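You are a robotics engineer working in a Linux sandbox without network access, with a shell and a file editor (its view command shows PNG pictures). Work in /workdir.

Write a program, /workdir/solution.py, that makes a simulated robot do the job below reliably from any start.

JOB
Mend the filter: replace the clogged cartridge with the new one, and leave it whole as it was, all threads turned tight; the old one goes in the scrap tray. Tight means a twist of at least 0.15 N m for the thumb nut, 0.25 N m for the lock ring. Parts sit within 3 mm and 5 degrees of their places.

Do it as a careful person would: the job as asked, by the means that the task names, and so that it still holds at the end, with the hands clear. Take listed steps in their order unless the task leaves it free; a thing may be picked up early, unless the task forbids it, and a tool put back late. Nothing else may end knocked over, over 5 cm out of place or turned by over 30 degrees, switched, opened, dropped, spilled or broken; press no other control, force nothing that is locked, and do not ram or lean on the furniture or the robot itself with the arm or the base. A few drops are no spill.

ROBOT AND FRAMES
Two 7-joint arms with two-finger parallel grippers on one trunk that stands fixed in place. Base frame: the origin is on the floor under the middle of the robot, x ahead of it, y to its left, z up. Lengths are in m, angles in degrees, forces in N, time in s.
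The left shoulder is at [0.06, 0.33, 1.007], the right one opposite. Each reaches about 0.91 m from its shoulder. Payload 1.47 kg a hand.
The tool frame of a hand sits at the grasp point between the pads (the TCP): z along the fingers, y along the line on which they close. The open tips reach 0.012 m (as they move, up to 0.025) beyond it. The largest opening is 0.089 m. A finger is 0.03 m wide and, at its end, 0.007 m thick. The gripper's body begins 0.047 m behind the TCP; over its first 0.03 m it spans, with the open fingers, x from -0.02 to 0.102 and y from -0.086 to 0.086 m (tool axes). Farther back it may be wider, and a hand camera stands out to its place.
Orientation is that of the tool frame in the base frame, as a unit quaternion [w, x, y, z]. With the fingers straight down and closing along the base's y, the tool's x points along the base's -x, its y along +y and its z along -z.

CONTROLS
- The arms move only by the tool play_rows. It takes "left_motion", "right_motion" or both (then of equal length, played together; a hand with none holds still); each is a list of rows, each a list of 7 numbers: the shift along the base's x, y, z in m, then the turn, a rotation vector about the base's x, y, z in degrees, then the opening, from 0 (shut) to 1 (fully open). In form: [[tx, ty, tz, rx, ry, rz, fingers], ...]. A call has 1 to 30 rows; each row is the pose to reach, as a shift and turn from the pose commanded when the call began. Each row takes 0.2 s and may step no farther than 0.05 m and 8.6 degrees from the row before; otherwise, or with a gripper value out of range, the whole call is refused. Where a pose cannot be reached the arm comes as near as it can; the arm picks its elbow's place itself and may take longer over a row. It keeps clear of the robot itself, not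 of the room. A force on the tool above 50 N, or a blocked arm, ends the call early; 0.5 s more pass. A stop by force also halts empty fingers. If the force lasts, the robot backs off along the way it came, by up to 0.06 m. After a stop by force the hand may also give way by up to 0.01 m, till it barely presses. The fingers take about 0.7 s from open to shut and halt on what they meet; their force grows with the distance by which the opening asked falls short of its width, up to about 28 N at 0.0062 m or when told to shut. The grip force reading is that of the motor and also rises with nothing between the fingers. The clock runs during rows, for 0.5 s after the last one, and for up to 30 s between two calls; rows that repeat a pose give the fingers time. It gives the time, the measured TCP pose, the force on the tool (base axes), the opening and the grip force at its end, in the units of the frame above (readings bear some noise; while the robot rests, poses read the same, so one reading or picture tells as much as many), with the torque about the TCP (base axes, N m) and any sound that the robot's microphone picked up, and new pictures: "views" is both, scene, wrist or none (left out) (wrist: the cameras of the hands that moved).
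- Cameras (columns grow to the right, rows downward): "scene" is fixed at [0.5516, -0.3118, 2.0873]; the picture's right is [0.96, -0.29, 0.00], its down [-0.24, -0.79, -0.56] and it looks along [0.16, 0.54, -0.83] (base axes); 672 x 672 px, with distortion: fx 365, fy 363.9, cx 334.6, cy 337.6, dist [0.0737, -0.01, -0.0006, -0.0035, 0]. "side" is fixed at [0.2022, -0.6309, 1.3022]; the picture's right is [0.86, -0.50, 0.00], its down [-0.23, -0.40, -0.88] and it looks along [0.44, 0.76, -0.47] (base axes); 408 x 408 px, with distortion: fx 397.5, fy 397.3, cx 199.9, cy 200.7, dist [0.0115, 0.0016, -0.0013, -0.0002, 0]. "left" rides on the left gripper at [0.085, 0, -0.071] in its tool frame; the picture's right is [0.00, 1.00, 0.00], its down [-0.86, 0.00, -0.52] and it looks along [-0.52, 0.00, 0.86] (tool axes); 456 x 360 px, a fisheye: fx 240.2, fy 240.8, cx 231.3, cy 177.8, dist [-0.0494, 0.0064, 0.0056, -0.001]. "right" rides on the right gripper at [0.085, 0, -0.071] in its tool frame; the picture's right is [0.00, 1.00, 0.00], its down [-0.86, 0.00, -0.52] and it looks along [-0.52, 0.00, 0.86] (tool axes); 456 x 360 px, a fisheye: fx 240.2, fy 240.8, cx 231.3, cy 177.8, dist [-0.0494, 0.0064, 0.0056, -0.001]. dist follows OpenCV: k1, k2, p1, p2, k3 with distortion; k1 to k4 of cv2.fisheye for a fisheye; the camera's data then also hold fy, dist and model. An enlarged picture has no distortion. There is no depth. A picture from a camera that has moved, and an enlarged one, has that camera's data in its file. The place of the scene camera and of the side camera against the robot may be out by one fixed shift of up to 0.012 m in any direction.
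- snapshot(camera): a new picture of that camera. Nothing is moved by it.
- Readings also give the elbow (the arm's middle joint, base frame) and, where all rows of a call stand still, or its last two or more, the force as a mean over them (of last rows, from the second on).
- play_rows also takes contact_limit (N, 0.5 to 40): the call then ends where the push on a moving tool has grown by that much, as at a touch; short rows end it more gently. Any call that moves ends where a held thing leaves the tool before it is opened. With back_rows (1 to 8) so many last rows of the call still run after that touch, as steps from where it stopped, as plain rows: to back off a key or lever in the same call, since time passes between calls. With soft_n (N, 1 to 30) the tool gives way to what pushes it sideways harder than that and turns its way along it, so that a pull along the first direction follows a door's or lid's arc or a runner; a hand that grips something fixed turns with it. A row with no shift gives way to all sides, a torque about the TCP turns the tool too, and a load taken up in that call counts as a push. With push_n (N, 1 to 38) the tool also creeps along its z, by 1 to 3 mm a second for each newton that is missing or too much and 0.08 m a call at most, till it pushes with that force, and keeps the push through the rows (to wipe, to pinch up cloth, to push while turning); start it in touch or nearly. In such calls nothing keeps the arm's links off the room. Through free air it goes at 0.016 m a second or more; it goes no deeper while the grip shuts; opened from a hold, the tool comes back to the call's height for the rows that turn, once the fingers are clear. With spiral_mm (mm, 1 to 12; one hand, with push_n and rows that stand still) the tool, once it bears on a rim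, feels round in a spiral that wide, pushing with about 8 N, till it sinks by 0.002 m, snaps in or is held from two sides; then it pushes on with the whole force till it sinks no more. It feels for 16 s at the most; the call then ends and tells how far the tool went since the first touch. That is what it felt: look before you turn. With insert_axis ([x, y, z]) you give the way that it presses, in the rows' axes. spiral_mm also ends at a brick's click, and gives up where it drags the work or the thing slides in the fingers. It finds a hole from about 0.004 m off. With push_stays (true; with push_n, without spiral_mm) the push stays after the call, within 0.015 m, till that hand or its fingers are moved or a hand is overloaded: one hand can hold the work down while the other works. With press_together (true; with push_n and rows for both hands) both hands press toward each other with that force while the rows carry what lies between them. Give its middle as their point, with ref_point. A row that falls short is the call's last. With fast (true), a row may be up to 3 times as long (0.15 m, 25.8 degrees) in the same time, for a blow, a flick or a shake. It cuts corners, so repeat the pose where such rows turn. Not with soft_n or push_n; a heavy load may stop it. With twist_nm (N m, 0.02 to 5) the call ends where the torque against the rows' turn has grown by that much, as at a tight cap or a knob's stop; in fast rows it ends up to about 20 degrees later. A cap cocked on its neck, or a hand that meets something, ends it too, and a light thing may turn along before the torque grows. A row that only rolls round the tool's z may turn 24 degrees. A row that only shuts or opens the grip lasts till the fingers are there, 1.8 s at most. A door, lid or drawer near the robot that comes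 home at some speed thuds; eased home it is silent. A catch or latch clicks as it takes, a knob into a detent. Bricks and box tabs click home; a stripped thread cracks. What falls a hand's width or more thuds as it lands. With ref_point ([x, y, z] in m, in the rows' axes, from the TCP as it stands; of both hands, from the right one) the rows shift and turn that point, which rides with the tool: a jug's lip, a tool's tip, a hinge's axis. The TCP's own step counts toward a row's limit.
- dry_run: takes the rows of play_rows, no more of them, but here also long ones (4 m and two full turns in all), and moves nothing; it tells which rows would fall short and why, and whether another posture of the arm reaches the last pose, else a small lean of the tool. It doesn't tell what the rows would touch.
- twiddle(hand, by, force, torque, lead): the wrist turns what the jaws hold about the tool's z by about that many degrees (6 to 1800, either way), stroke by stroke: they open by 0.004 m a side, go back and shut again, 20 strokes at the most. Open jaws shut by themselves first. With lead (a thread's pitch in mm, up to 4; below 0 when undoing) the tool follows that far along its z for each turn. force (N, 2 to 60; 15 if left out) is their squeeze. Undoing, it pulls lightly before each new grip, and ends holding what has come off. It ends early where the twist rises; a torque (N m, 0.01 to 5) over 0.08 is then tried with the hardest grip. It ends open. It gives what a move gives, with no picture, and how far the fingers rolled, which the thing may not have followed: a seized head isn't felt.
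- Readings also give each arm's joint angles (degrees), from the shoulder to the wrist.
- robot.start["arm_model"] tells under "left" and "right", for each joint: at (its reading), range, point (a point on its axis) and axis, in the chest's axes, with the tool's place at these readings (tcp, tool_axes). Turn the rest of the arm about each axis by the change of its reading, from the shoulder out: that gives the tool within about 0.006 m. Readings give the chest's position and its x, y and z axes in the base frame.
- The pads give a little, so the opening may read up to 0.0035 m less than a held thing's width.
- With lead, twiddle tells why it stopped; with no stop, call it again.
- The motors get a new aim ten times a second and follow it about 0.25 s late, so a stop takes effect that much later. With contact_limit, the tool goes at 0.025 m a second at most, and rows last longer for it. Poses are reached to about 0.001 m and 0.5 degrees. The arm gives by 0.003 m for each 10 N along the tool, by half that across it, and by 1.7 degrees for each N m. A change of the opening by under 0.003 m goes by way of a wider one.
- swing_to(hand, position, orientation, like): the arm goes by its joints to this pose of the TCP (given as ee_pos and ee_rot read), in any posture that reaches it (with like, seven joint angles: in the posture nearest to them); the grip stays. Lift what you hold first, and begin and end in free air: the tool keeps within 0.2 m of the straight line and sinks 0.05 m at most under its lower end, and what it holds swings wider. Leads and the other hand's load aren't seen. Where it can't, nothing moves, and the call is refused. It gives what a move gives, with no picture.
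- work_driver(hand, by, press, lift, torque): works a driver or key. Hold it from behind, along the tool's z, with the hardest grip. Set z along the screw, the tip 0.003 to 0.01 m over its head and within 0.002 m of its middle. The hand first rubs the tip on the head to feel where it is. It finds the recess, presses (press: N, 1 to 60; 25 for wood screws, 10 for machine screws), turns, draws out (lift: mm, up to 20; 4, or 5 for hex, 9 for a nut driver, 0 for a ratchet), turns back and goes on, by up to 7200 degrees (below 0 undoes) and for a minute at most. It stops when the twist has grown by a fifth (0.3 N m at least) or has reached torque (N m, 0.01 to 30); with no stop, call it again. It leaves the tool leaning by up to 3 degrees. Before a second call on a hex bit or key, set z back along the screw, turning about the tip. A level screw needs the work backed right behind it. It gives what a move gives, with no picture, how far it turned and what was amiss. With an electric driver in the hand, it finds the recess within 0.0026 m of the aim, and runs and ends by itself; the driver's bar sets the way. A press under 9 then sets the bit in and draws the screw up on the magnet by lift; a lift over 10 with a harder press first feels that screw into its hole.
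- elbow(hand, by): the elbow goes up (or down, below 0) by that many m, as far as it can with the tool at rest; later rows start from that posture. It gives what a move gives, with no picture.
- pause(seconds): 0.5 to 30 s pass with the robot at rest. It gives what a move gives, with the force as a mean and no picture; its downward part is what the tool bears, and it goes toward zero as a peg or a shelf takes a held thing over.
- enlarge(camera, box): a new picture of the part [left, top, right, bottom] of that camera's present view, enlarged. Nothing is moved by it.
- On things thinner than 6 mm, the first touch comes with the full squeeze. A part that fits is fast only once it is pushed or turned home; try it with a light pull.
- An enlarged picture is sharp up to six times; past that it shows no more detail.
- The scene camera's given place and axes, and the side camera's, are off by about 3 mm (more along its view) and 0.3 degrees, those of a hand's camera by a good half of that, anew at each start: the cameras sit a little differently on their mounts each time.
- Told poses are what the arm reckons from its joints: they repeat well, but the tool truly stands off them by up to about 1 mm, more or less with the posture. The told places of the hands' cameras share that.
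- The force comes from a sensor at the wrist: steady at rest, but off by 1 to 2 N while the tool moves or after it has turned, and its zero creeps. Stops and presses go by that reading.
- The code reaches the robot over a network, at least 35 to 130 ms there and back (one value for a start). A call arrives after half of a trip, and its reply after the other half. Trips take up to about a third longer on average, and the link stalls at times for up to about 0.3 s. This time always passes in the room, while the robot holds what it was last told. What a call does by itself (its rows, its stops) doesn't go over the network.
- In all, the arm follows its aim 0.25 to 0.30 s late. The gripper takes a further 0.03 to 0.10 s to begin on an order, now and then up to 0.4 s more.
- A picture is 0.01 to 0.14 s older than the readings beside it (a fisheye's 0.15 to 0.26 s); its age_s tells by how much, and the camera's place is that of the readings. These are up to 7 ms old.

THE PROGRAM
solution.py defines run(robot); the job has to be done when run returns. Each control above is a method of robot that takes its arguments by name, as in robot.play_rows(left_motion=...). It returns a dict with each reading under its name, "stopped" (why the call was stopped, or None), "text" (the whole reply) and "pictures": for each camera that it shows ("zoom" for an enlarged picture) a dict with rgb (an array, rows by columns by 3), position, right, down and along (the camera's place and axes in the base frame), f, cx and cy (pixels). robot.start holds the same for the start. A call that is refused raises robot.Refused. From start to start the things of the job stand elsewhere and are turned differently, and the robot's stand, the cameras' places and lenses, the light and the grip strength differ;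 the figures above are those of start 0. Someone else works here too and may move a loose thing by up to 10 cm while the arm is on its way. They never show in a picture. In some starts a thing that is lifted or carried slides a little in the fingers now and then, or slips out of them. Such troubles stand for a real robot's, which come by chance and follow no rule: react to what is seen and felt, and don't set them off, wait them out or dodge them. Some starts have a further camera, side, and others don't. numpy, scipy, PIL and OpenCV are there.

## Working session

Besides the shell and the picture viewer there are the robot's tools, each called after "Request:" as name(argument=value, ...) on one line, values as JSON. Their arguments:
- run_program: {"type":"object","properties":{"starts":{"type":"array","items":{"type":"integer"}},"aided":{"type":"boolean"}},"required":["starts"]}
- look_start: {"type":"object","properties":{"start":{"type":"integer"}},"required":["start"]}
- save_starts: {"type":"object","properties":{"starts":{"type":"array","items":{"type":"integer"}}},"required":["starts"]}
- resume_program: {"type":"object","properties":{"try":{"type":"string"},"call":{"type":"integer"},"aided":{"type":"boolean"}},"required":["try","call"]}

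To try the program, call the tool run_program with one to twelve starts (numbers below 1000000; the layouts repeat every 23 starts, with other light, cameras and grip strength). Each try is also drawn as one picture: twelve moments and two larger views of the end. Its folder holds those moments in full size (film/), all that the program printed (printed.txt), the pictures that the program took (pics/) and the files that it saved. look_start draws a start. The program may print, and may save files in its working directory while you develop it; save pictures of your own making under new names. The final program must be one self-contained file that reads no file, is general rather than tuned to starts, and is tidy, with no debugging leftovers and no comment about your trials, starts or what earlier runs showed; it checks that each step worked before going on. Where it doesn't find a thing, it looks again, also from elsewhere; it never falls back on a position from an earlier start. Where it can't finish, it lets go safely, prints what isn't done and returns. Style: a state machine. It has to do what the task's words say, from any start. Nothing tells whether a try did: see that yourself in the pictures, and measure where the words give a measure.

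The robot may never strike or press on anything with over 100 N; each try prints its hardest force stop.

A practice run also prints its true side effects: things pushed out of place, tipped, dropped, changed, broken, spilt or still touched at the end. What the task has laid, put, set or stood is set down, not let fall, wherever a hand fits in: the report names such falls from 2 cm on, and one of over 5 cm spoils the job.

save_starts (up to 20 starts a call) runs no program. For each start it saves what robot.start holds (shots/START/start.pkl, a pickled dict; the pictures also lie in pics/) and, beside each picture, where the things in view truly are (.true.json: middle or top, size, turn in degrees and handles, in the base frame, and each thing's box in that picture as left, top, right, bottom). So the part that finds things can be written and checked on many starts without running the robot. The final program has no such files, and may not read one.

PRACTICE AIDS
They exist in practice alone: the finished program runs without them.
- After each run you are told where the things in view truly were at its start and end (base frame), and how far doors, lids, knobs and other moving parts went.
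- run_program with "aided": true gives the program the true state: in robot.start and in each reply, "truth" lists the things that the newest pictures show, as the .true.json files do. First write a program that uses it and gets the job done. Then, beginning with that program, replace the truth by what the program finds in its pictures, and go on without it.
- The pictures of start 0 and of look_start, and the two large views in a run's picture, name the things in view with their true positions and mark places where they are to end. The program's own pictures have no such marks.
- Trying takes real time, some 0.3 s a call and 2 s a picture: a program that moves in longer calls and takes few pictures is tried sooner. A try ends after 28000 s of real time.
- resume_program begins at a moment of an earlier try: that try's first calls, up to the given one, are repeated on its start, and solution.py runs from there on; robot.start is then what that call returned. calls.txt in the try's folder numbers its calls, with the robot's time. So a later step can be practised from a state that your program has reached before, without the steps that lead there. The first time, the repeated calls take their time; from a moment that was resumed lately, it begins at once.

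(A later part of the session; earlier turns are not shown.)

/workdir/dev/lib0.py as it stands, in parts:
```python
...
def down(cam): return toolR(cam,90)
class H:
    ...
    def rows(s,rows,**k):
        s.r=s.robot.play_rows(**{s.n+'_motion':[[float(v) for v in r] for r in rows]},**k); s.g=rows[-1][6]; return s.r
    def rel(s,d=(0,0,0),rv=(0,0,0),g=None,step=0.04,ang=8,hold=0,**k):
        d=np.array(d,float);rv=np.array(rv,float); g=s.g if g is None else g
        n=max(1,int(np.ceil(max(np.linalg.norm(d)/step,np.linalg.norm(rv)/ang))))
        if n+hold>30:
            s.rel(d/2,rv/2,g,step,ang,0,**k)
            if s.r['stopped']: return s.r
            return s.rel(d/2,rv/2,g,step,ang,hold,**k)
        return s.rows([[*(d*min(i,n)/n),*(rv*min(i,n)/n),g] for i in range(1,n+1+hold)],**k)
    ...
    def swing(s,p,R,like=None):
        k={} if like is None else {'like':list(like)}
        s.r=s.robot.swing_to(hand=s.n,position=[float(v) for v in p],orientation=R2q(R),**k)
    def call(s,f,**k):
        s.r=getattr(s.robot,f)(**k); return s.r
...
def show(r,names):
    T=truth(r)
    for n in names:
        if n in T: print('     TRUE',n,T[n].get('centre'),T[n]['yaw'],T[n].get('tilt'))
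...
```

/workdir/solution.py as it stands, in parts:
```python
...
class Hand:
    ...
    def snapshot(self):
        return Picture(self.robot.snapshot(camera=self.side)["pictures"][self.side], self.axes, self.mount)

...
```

```bash
cd /workdir; cat > dev/e10.py <<'E'
def run(robot):
    L=H(robot); F=np.array([0.629,0.2367,0])
    def lg(t): print(f"{t:14s} t={L.r['t']} d={((L.p-F)*1000).round(1)} F={L.F} T={L.T} w={L.w} {L.r['stopped'] or ''} {L.r['text'].split(chr(10))[0][:100] if not L.r['text'].startswith('t:') else ''}")
    def row(d=(0,0,0),g=None,n=1,rz=0,**k): L.rows([[*d,0,0,rz,L.g if g is None else g]]*n,**k)
    L.swing(F+[0,0,0.97],down(0),[10,20,0,90,0,50,0]); lg('swing')
    L.rel((0,0,-0.06),g=0.8); lg('down')
    for off in (0.002,0.004):
        row((0,off,0),n=2); lg('offset')
        row(g=0); lg('shut')
        row(n=3); lg('still')
        row(g=0.8); lg('open')
        L.call('pause',seconds=1); lg('pause')
        row(n=3); lg('still')
        row((0,0,0.005),n=2); lg('up')
        row((0,-off,-0.005),n=2); lg('back')
    row(g=0); lg('shut')
    for i in range(8):
        row((0,0.001,0),n=2); lg('push')
    show(robot.snapshot(camera='left'),['filter head','filter board'])
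    row(g=0.8); lg('open')
    row((0,0,0.005),n=2); lg('up')
    show(robot.snapshot(camera='left'),['filter head','filter board'])
E
cat dev/lib0.py dev/e10.py > solution.py
```

```text
(no output)
```

Request:
run_program(starts=[22], aided=true)

```text
start 22: the program ran to its end; ended at 37 s after 31 calls; force stops 0; side effects: none; picture: runs/014_start22/film.png
truly, at the start (base frame, m): filter head middle [0.629, 0.237, 0.829], turned -68.0 degrees; new cartridge middle [0.666, 0.435, 0.785], turned -76.0 degrees; end disc middle [0.629, 0.237, 0.893], turned -68.0 degrees; filter dome middle [0.629, 0.237, 0.866], turned -68.0 degrees; thumb nut middle [0.629, 0.237, 0.904], turned -68.0 degrees; lock ring middle [0.629, 0.237, 0.81], turned -68.0 degrees; clogged cartridge middle [0.629, 0.237, 0.852], turned -68.0 degrees; filter scrap top [0.644, -0.106, 0.753], turned -90.0 degrees; scrap tray middle [0.644, -0.106, 0.764], turned -90.0 degrees
truly, at the end (base frame, m): filter head middle [0.629, 0.237, 0.829], turned -69.0 degrees; new cartridge middle [0.666, 0.435, 0.785], turned -76.0 degrees; end disc middle [0.629, 0.237, 0.893], turned -69.0 degrees; filter dome middle [0.629, 0.238, 0.866], turned -69.0 degrees; thumb nut middle [0.629, 0.237, 0.904], turned -69.0 degrees; lock ring middle [0.629, 0.237, 0.81], turned -69.0 degrees; clogged cartridge middle [0.629, 0.237, 0.852], turned -69.0 degrees; filter scrap top [0.644, -0.106, 0.753], turned -90.0 degrees; filter board middle [0.646, 0.134, 0.744], turned -90.0 degrees; filter leaflet middle [0.912, 0.065, 0.873], turned -90.0 degrees; scrap tray middle [0.644, -0.106, 0.764], turned -90.0 degrees
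0449  
open           t=10.0 d=[ -0.1   2.2 910.3] F=[-0.2  0.2  1.1] T=[-0.06 -0.06 -0.02] w=0.0713  
pause          t=11.5 d=[ -0.1   2.1 910.3] F=[-0.2  0.2  1. ] T=[-0.05 -0.05 -0.02] w=0.0713  
still          t=12.7 d=[ -0.1   2.1 910.2] F=[0.  0.4 1.1] T=[-0.08 -0.02 -0.01] w=0.0713  
up             t=13.7 d=[ -0.1   2.  915.4] F=[-0.1  0.3  1.1] T=[-0.07 -0.02 -0.02] w=0.0713  
back           t=14.7 d=[ -0.5  -0.1 910.2] F=[-0.1  0.4  1.1] T=[-0.07 -0.03 -0.01] w=0.0713  
offset         t=15.7 d=[ -0.3   4.  909.8] F=[-0.1  0.3  1.1] T=[-0.05 -0.03 -0.01] w=0.0713  
shut           t=17.4 d=[  0.    0.4 911. ] F=[-0.8 -3.6  2. ] T=[-0.32 -0.09 -0.14] w=0.0452  
still          t=18.6 d=[  0.    0.4 911. ] F=[-0.8 -3.8  2. ] T=[-0.29 -0.09 -0.12] w=0.0452  
open           t=20.2 d=[  0.    0.4 911. ] F=[0.  0.2 1. ] T=[-0.04 -0.02 -0.02] w=0.0713  
pause          t=21.7 d=[  0.    0.4 911. ] F=[0.1 0.3 1.1] T=[-0.05 -0.01 -0.02] w=0.0713  
still          t=22.9 d=[  0.    0.4 911. ] F=[0.  0.1 1.3] T=[-0.04 -0.03 -0.02] w=0.0713  
up             t=23.9 d=[ -0.2   4.  914.7] F=[-0.1  0.2  1.4] T=[-0.06 -0.04 -0.03] w=0.0713  
back           t=24.8 d=[ -0.4   0.3 909.8] F=[-0.3  0.3  1.3] T=[-0.06 -0.06 -0.03] w=0.0713  
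shut           t=26.5 d=[ -0.4   0.3 910. ] F=[-0.1  0.5  1.3] T=[-0.08 -0.01 -0.03] w=0.0449  
push           t=27.5 d=[ -0.4   0.4 910. ] F=[-1.1 -1.4  1.2] T=[-0.08 -0.03 -0.01] w=0.0449  
push           t=28.5 d=[ -0.4   0.4 910. ] F=[-2.  -2.8  1.4] T=[-0.07 -0.04  0.01] w=0.0449  
push           t=29.4 d=[ -0.4   0.5 910. ] F=[ 0.4 -4.7  1.2] T=[-0.02  0.01  0.06] w=0.0449  
push           t=30.4 d=[ -0.4   0.6 910. ] F=[ 0.2 -4.6  1.3] T=[-0.02 -0.01  0.05] w=0.0449  
push           t=31.4 d=[ -0.4   0.6 910. ] F=[-0.2 -5.6  1.3] T=[-0.02  0.02  0.08] w=0.0449  
push           t=32.4 d=[ -0.4   0.7 910. ] F=[-0.9 -6.6  1.2] T=[0.01 0.01 0.1 ] w=0.0449  
push           t=33.3 d=[ -0.2   0.7 910. ] F=[ 1.1 -8.2  1.2] T=[0.01 0.01 0.12] w=0.0449  
push           t=34.3 d=[ -0.2   0.8 910. ] F=[ 0.4 -9.1  1.1] T=[ 0.02 -0.03  0.12] w=0.0449  
     TRUE filter head [0.629, 0.237, 0.829] -69.0 0
     TRUE filter board [0.646, 0.134, 0.744] -90.0 0
open           t=35.7 d=[ -0.2   0.6 910. ] F=[-0.2  0.3  1.2] T=[-0.06 -0.04 -0.03] w=0.0713  
up             t=36.7 d=[ -0.5   7.9 915.5] F=[0.  0.3 0.9] T=[-0.05 -0.01 -0.02] w=0.0713  
     TRUE filter head [0.629, 0.237, 0.829] -69.0 0
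     TRUE filter board [0.646, 0.134, 0.744] -90.0 0
```

```bash
cd /workdir; head -20 runs/014_start22/printed.txt | cut -c1-200
```

```text
swing          t=3.9 d=[ -0.4   0.2 969.9] F=[-0.2  0.3  1.3] T=[-0.07 -0.04 -0.02] w=0.0888  
down           t=5.0 d=[ -0.1   0.3 909.7] F=[0.  0.3 0.6] T=[-0.05  0.   -0.02] w=0.0709  
offset         t=5.9 d=[  0.6   2.5 909.7] F=[-0.2  0.4  1.1] T=[-0.09 -0.04 -0.03] w=0.0709  
shut           t=7.6 d=[  0.5   0.3 910.3] F=[ 2.  -1.7  1.2] T=[-0.01  0.    0.01] w=0.0449  
still          t=8.8 d=[  0.5   0.3 910.3] F=[ 1.9 -1.6  1. ] T=[-0.04 -0.01  0.02] w=0.0449  
open           t=10.0 d=[ -0.1   2.2 910.3] F=[-0.2  0.2  1.1] T=[-0.06 -0.06 -0.02] w=0.0713  
pause          t=11.5 d=[ -0.1   2.1 910.3] F=[-0.2  0.2  1. ] T=[-0.05 -0.05 -0.02] w=0.0713  
still          t=12.7 d=[ -0.1   2.1 910.2] F=[0.  0.4 1.1] T=[-0.08 -0.02 -0.01] w=0.0713  
up             t=13.7 d=[ -0.1   2.  915.4] F=[-0.1  0.3  1.1] T=[-0.07 -0.02 -0.02] w=0.0713  
back           t=14.7 d=[ -0.5  -0.1 910.2] F=[-0.1  0.4  1.1] T=[-0.07 -0.03 -0.01] w=0.0713  
offset         t=15.7 d=[ -0.3   4.  909.8] F=[-0.1  0.3  1.1] T=[-0.05 -0.03 -0.01] w=0.0713  
shut           t=17.4 d=[  0.    0.4 911. ] F=[-0.8 -3.6  2. ] T=[-0.32 -0.09 -0.14] w=0.0452  
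still          t=18.6 d=[  0.    0.4 911. ] F=[-0.8 -3.8  2. ] T=[-0.29 -0.09 -0.12] w=0.0452  
open           t=20.2 d=[  0.    0.4 911. ] F=[0.  0.2 1. ] T=[-0.04 -0.02 -0.02] w=0.0713  
pause          t=21.7 d=[  0.    0.4 911. ] F=[0.1 0.3 1.1] T=[-0.05 -0.01 -0.02] w=0.0713  
still          t=22.9 d=[  0.    0.4 911. ] F=[0.  0.1 1.3] T=[-0.04 -0.03 -0.02] w=0.0713  
up             t=23.9 d=[ -0.2   4.  914.7] F=[-0.1  0.2  1.4] T=[-0.06 -0.04 -0.03] w=0.0713  
back           t=24.8 d=[ -0.4   0.3 909.8] F=[-0.3  0.3  1.3] T=[-0.06 -0.06 -0.03] w=0.0713  
shut           t=26.5 d=[ -0.4   0.3 910. ] F=[-0.1  0.5  1.3] T=[-0.08 -0.01 -0.03] w=0.0449  
push           t=27.5 d=[ -0.4   0.4 910. ] F=[-1.1 -1.4  1.2] T=[-0.08 -0.03 -0.01] w=0.0449  
```

```bash
cd /workdir; ls dev runs; wc -l dev/p*.py dev/harness.py; cat dev/build.sh
```

```text
dev:
build.sh
data.py
e1.py
e10.py
e2.py
e3.py
e4.py
e5.py
e6.py
e7.py
e8.py
e9.py
final.py
harness.py
kin.py
lib0.py
mont.py
mounts.pkl
p1_base.py
p2_vision.py
p3_bench.py
p4_hand.py
p5_job.py
showfit.py
t1.py
t2.py
t3.py
t4.py

runs:
003_start21
004_start22
005_start22
006_start22
007_start22
008_start22
009_start22
010_start23
010_start24
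010_start25
010_start26
010_start27
010_start28
010_start30
010_start32
010_start33
010_start39
010_start41
010_start44
011_start22
012_start22
013_start21
013_start22
013_start3
014_start22
  147 dev/p1_base.py
  221 dev/p2_vision.py
  177 dev/p3_bench.py
  218 dev/p4_hand.py
  661 dev/p5_job.py
   66 dev/harness.py
 1490 total
#!/bin/bash
# build.sh final | dev [extra.py]
cd /workdir/dev
cat p1_base.py p2_vision.py p3_bench.py p4_hand.py p5_job.py > final.py
if [ "$1" = final ]; then cp final.py ../solution.py; else cat final.py harness.py $2 > ../solution.py; fi
python3 -m py_compile ../solution.py && wc -l final.py
```

```bash
cd /workdir; cat dev/p1_base.py dev/p2_vision.py
```

```text
"""Replace the cartridge of the washer inlet filter.

The lock ring is undone with a grip from the side; dome and ring, thumb nut and end disc are
parked on the mat; the clogged cartridge goes to the scrap tray; then the filter is built up
again round the new cartridge and both threads are tightened by the wrist's torque reading.
Everything is found with the hand cameras. Lengths are in metres and angles in degrees.
"""
import re
from collections import Counter
from dataclasses import dataclass, replace
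from enum import Enum, auto
from functools import cached_property, lru_cache
from itertools import groupby, product

import cv2
import numpy as np
from scipy.optimize import least_squares
from scipy.spatial import cKDTree
from scipy.spatial.transform import Rotation

AHEAD, LEFT, UP = np.eye(3)
MAT_TOP = 0.749
MAT_THICKNESS = 0.009


class Setback(Exception):
    """A step did not work; it is tried again after the hand has been cleared."""


@dataclass(frozen=True)
class Kind:
    """A round part. seat is its middle's height over the mat when fitted, hold the grip's over its middle."""
    name: str
    radius: float
    length: float
    bore: float
    colour: str
    seat: float
    hold: float = 0.0

    @property
    def flat(self):
        return self.length < self.radius


RING = Kind("lock ring", 0.0290, 0.019, 0.0235, "blue", 0.0615)
DOME = Kind("dome", 0.0225, 0.111, 0.0, "clear", 0.1175, 0.0215)
NUT = Kind("thumb nut", 0.0122, 0.012, 0.0042, "brass", 0.155, 0.0045)
DISC = Kind("end disc", 0.0168, 0.010, 0.0050, "black", 0.144, 0.0045)
OLD = Kind("clogged cartridge", 0.0172, 0.072, 0.0088, "brown", 0.103, 0.008)
NEW = replace(OLD, name="new cartridge", colour="white")
TIP = Kind("rod's tip", 0.0029, 0.0, 0.0, "steel", 0.161)


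def unit(vector):
    return vector / np.linalg.norm(vector)


def direction(heading):
    return np.array([np.cos(np.radians(heading)), np.sin(np.radians(heading)), 0.0])


def heading_of(vector):
    return np.degrees(np.arctan2(vector[1], vector[0]))


def wrap(angle):
    return (angle + 180) % 360 - 180


def at_height(point, z):
    return np.array([point[0], point[1], z])


def gap(a, b):
    """The distance of two points as seen from above."""
    return np.hypot(a[0] - b[0], a[1] - b[1])


def across(axis):
    """Two unit vectors at right angles to the axis and to each other."""
    first = unit(np.cross(axis, AHEAD if abs(axis[2]) > 0.7 else UP))
    return first, np.cross(axis, first)


def signed_distance(excess):
    """The distance from a solid, given by how much a point exceeds each of its half sizes."""
    return np.linalg.norm(np.maximum(excess, 0), axis=-1) + np.minimum(excess.max(axis=-1), 0)


@dataclass
class Part:
    """Where a round part is: its middle and the direction of its upper end."""
    kind: Kind
    centre: np.ndarray
    axis: np.ndarray
    score: float = 0.0

    @property
    def tilt(self):
        return np.degrees(np.arccos(np.clip(self.axis[2], -1, 1)))

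    @property
    def depth(self):
        """How far it reaches below its middle."""
        return abs(self.axis[2]) * self.kind.length / 2 + np.hypot(*self.axis[:2]) * self.kind.radius

    @property
    def top(self):
        return self.centre[2] + self.depth

    def point(self, along):
        """The point of the axis between the lower (-1) and the upper (+1) end."""
        return self.centre + self.axis * along * self.kind.length / 2

    def distance(self, points):
        along = (points - self.centre) @ self.axis
        radial = np.linalg.norm(points - self.centre - along[..., None] * self.axis, axis=-1)
        return signed_distance(np.stack([radial - self.kind.radius, abs(along) - self.kind.length / 2], axis=-1))


@dataclass
class Block:
    """A level box; its first half size runs along the heading."""
    centre: np.ndarray
    half: np.ndarray
    heading: float

    @property
    def axes(self):
        return np.column_stack([direction(self.heading), direction(self.heading + 90), UP])

    @property
    def top(self):
        return self.centre[2] + self.half[2]

    def excess(self, points):
        return abs((points - self.centre) @ self.axes) - self.half

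    def distance(self, points):
        return signed_distance(self.excess(points))

    def beside(self, points):
        """The distance as seen from above; below 0 inside."""
        return signed_distance(self.excess(points)[..., :2])




# ---------------------------------------------------------------------------------------------
# Pictures and the fitting of round parts to their edges
# ---------------------------------------------------------------------------------------------

class Picture:
    """A hand camera's picture. mount is the camera's shift and turn from its told place, in tool axes."""

    def __init__(self, data, tool_axes, mount):
        self.data, self.tool_axes = data, tool_axes
        self.remount(mount)

    def remount(self, mount):
        shift, turn = mount.reshape(2, 3) @ self.tool_axes.T
        self.origin = self.data["position"] + shift
        self.axes = Rotation.from_rotvec(turn).apply([self.data[key] for key in ("right", "down", "along")])

    @cached_property
    def rgb(self):
        return np.asarray(self.data["rgb"], np.float32)

    def project(self, points):
        local = (np.asarray(points) - self.origin) @ self.axes.T
        flat = local[..., :2] / np.maximum(local[..., 2:], 1e-3)
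        if self.data.get("model") == "fisheye":
            radius = np.linalg.norm(flat, axis=-1, keepdims=True) + 1e-12
            angle = np.arctan(radius)
            flat = flat / radius * angle * np.polyval([*self.data["dist"][::-1], 1], angle ** 2)
        return flat * [self.data["f"], self.data.get("fy", self.data["f"])] + [self.data["cx"], self.data["cy"]]

    def scale(self, point):
        """Pixels for a millimetre at that point."""
        side = across(unit(point - self.origin))
        return np.mean([np.linalg.norm(self.project(point + 0.001 * s) - self.project(point)) for s in side])

    def behind(self, point, z):
        """The point at height z that lies on the same line of sight."""
        return self.origin + (point - self.origin) * (z - self.origin[2]) / (point[2] - self.origin[2])

    def inside(self, pixels):
        height, width = self.rgb.shape[:2]
        return ((pixels > 2) & (pixels < [width - 3, height - 3])).all(axis=-1)

    def sample(self, image, points):
        """The values of an image of this picture's size at a 2-D array of points in the room."""
        return cv2.remap(image, self.project(points).astype(np.float32), None, cv2.INTER_LINEAR)

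    @cached_property
    def tones(self):
        """Warmth, greenness and brightness, on log scales, so that light shifts them evenly."""
        red, green, blue = np.log(cv2.GaussianBlur(self.rgb, (0, 0), 1.0) + 4).transpose(2, 0, 1)
        return np.dstack([red - blue, green - (red + blue) / 2, (red + green + blue) / 3])

    @cached_property
    def edges(self):
        """Edge points finer than a pixel, the angles of their normals and their strengths (0 to 1)."""
        red, green, blue = cv2.GaussianBlur(self.rgb, (0, 0), 1.2).transpose(2, 0, 1)
        light = (red + green + blue) / 3
        layers = np.dstack([light, 0.8 * (red - blue), 0.8 * (green - (red + blue) / 2)])
        gx, gy = (cv2.Sobel(layers, cv2.CV_32F, *order) / 8 for order in ((1, 0), (0, 1)))
        xx, xy, yy = (gx * gx).sum(2), (gx * gy).sum(2), (gy * gy).sum(2)
        angle = np.arctan2(2 * xy, xx - yy) / 2
        size = np.sqrt((xx + yy + np.hypot(xx - yy, 2 * xy)) / 2)
        normal = np.dstack([np.cos(angle), np.sin(angle)])
        grid = np.dstack(np.indices(size.shape)[::-1]).astype(np.float32)
        ahead, behind = (cv2.remap(size, grid + s * normal, None, cv2.INTER_LINEAR) for s in (1, -1))
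        noise = np.percentile(size, 30)
        keep = (size >= ahead) & (size > behind) & (size > 2.5 * noise)
        shift = (behind - ahead)[keep] / (2 * (ahead + behind - 2 * size)[keep])
        strength = size[keep] / (size[keep] + 2 * noise + 0.008 * light[keep])
        return grid[keep] + shift[:, None] * normal[keep], angle[keep], strength


class EdgeMatcher:
    """Finds the nearest edge of like direction in one picture; distances are in mm at the part."""

    def __init__(self, picture, near):
        self.picture = picture
        self.scale = picture.scale(near)
        self.pixels, angles, strengths = picture.edges
        self.tree = cKDTree(self.keys(self.pixels, angles, 1 - strengths))

    def keys(self, pixels, angles, weakness):
        columns = np.broadcast_arrays(pixels[..., 0] / self.scale, pixels[..., 1] / self.scale,
                                      np.cos(2 * angles), np.sin(2 * angles), 1.2 * weakness)
        return np.stack(columns, axis=-1)

    def normals(self, points, tangents):
        along = self.picture.project(points + 1e-4 * tangents) - self.picture.project(points)
        return np.arctan2(along[:, 0], -along[:, 1])

    def agreement(self, points, angles, spread):
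        """How well outline points (any array of them) lie on edges, each from 0 to 1."""
        distance, _ = self.tree.query(self.keys(self.picture.project(points), angles, 0.0),
                                      distance_upper_bound=3 * spread)
        return np.exp(-0.5 * (distance / spread) ** 2)

    def pairs(self, points, tangents, spread):
        """For each outline point: the edge point, the outline's normal and the pair's weight."""
        pixels, angles = self.picture.project(points), self.normals(points, tangents)
        distance, index = self.tree.query(self.keys(pixels, angles, 0.0))
        normal = np.stack([np.cos(angles), np.sin(angles)], axis=1)
        miss = ((self.pixels[index] - pixels) * normal).sum(1) / self.scale
        weight = np.exp(-0.5 * (miss / spread) ** 2 - 0.5 * (distance / (spread + 0.6)) ** 2)
        return self.pixels[index], normal, weight * self.picture.inside(pixels)


def outline(part, eye):
    """Points and tangents of the rims and flanks of a part that are seen from the eye."""
    kind, (first, second) = part.kind, across(part.axis)
    turns = np.linspace(0, 2 * np.pi, 48, endpoint=False)[:, None]
    outward = np.cos(turns) * first + np.sin(turns) * second
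    round_about = np.cross(part.axis, outward)
    sight = eye - part.centre
    points, tangents = [], []
    for end in (1, -1):
        facing = end * sight @ part.axis > kind.length / 2
        seen = np.ones(len(turns), bool) if facing else outward @ sight > kind.radius
        points.append(part.point(end) + kind.radius * outward[seen])
        tangents.append(round_about[seen])
        if facing and kind.bore:
            points.append(part.point(end) + kind.bore * outward)
            tangents.append(round_about)
    sideways = sight - (sight @ part.axis) * part.axis
    cosine = kind.radius / np.linalg.norm(sideways)
    if cosine < 0.8 and kind.length:
        steps = np.linspace(-0.9, 0.9, int(kind.length / 0.003))[:, None]
        for side in (1, -1):
            flank = cosine * unit(sideways) + side * np.sqrt(1 - cosine ** 2) * np.cross(part.axis, unit(sideways))
            points.append(part.point(steps) + kind.radius * flank)
            tangents.append(np.tile(part.axis, (len(steps), 1)))
    return np.vstack(points), np.vstack(tangents)


def polish(part, matchers, shifts, turns=()):
    """Pull a part's outline onto the edges.

    Each of shifts (m) and turns (rotation vectors, degrees) is a way in which the part may differ
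    from the given pose, with the length of that difference which would be no surprise.
    """
    ways = np.array([[*s, 0, 0, 0] for s in shifts] + [[0, 0, 0, *np.radians(t)] for t in turns], float)

    def moved(amounts):
        change = amounts @ ways
        return Part(part.kind, part.centre + change[:3], Rotation.from_rotvec(change[3:]).apply(part.axis))

    amounts = np.zeros(len(ways))
    for spread in (1.5, 1.2, 1.0, 0.8, 0.6, 0.5, 0.4, 0.35, 0.35, 0.35):
        now = moved(amounts)
        lhs, rhs = np.eye(len(ways)), -amounts
        for matcher in matchers:
            points, tangents = outline(now, matcher.picture.origin)
            targets, normals, weights = matcher.pairs(points, tangents, spread)
            pixels = matcher.picture.project(points)
            nudged = points + 0.01 * (ways[:, None, :3] + np.cross(ways[:, None, 3:], points - now.centre))
            slopes = ((matcher.picture.project(nudged) - pixels) * normals).sum(2) / (0.01 * matcher.scale)
            misses = ((targets - pixels) * normals).sum(1) / matcher.scale
            lhs = lhs + 2 * (slopes * weights) @ slopes.T
            rhs = rhs + 2 * (slopes * weights) @ misses
        amounts = amounts + np.linalg.solve(lhs, rhs)
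    result = moved(amounts)
    result.score = np.mean([m.pairs(*outline(result, m.picture.origin), 0.4)[2].mean() for m in matchers])
    return result


def scan(guesses, matcher, offsets, keep=4):
    """The best few of the guessed poses, each tried at all the offsets."""
    ranked = []
    for guess in guesses:
        points, tangents = (a[::2] for a in outline(guess, matcher.picture.origin))
        scores = matcher.agreement(points + offsets[:, None], matcher.normals(points, tangents), 1.2).mean(1)
        for _ in range(keep):
            best = np.argmax(scores)
            ranked.append(Part(guess.kind, guess.centre + offsets[best], guess.axis, scores[best]))
            scores[np.linalg.norm(offsets - offsets[best], axis=1) < 0.003] = 0
    return sorted(ranked, key=lambda part: -part.score)[:keep]


def lattice(first, second, reach, step=0.0015):
    """Offsets in the plane of two unit vectors, out to the reach."""
    marks = np.arange(-int(reach / step), int(reach / step) + 1) * step
    return np.array([a * first + b * second for a, b in product(marks, marks) if np.hypot(a, b) <= reach])


def locate(guesses, picture, reach):
    """The part that suits the picture best, within a level reach of one of the guessed poses."""
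    matcher = EdgeMatcher(picture, guesses[0].centre)
    found = []
    for part in scan(guesses, matcher, lattice(AHEAD, LEFT, reach)):
        shifts, turns = [0.003 * AHEAD, 0.003 * LEFT], []
        if part.tilt > 1:
            shifts, turns = [*shifts, 0.002 * UP], [8 * UP, 4 * across(part.axis)[0]]
        found.append(polish(part, [matcher], shifts, turns))
    return max(found, key=lambda part: part.score)


def coloured(colour, tones):
    """Where tones, taken against the mat's, are of that colour."""
    warm, green, light = np.moveaxis(tones, -1, 0)
    return {"blue": (warm < -0.4) & (light > -1.8),
            "brass": (warm > 0.6) & (green > 0.11),
            "black": (light < -0.8) & (abs(warm) < 0.4),
            "brown": (warm > 0.4) & (abs(green) < 0.25) & (light < -0.3),
            "white": (abs(warm) < 0.3) & (abs(green) < 0.15) & (light > -0.8),
            "red": (warm > 0.7) & (green < -0.25),
            "clear": light > -0.8}[colour]


def skin(part, eye):
    """Points spread over the side and the end of a part that face the eye."""
    kind, (first, second) = part.kind, across(part.axis)
    turns = np.linspace(0, 2 * np.pi, 24, endpoint=False)[:, None]
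    outward = np.cos(turns) * first + np.sin(turns) * second
    end = np.sign((eye - part.centre) @ part.axis)
    patches = [(part.point(along) + kind.radius * outward, outward) for along in (-0.7, -0.25, 0.25, 0.7)]
    patches.append((part.point(end) + (0.6 * kind.radius + 0.4 * kind.bore) * outward, end * part.axis))
    return np.vstack([points[(unit(eye - part.centre) * normals).sum(-1) * np.ones(len(points)) > 0.2]
                      for points, normals in patches])
```

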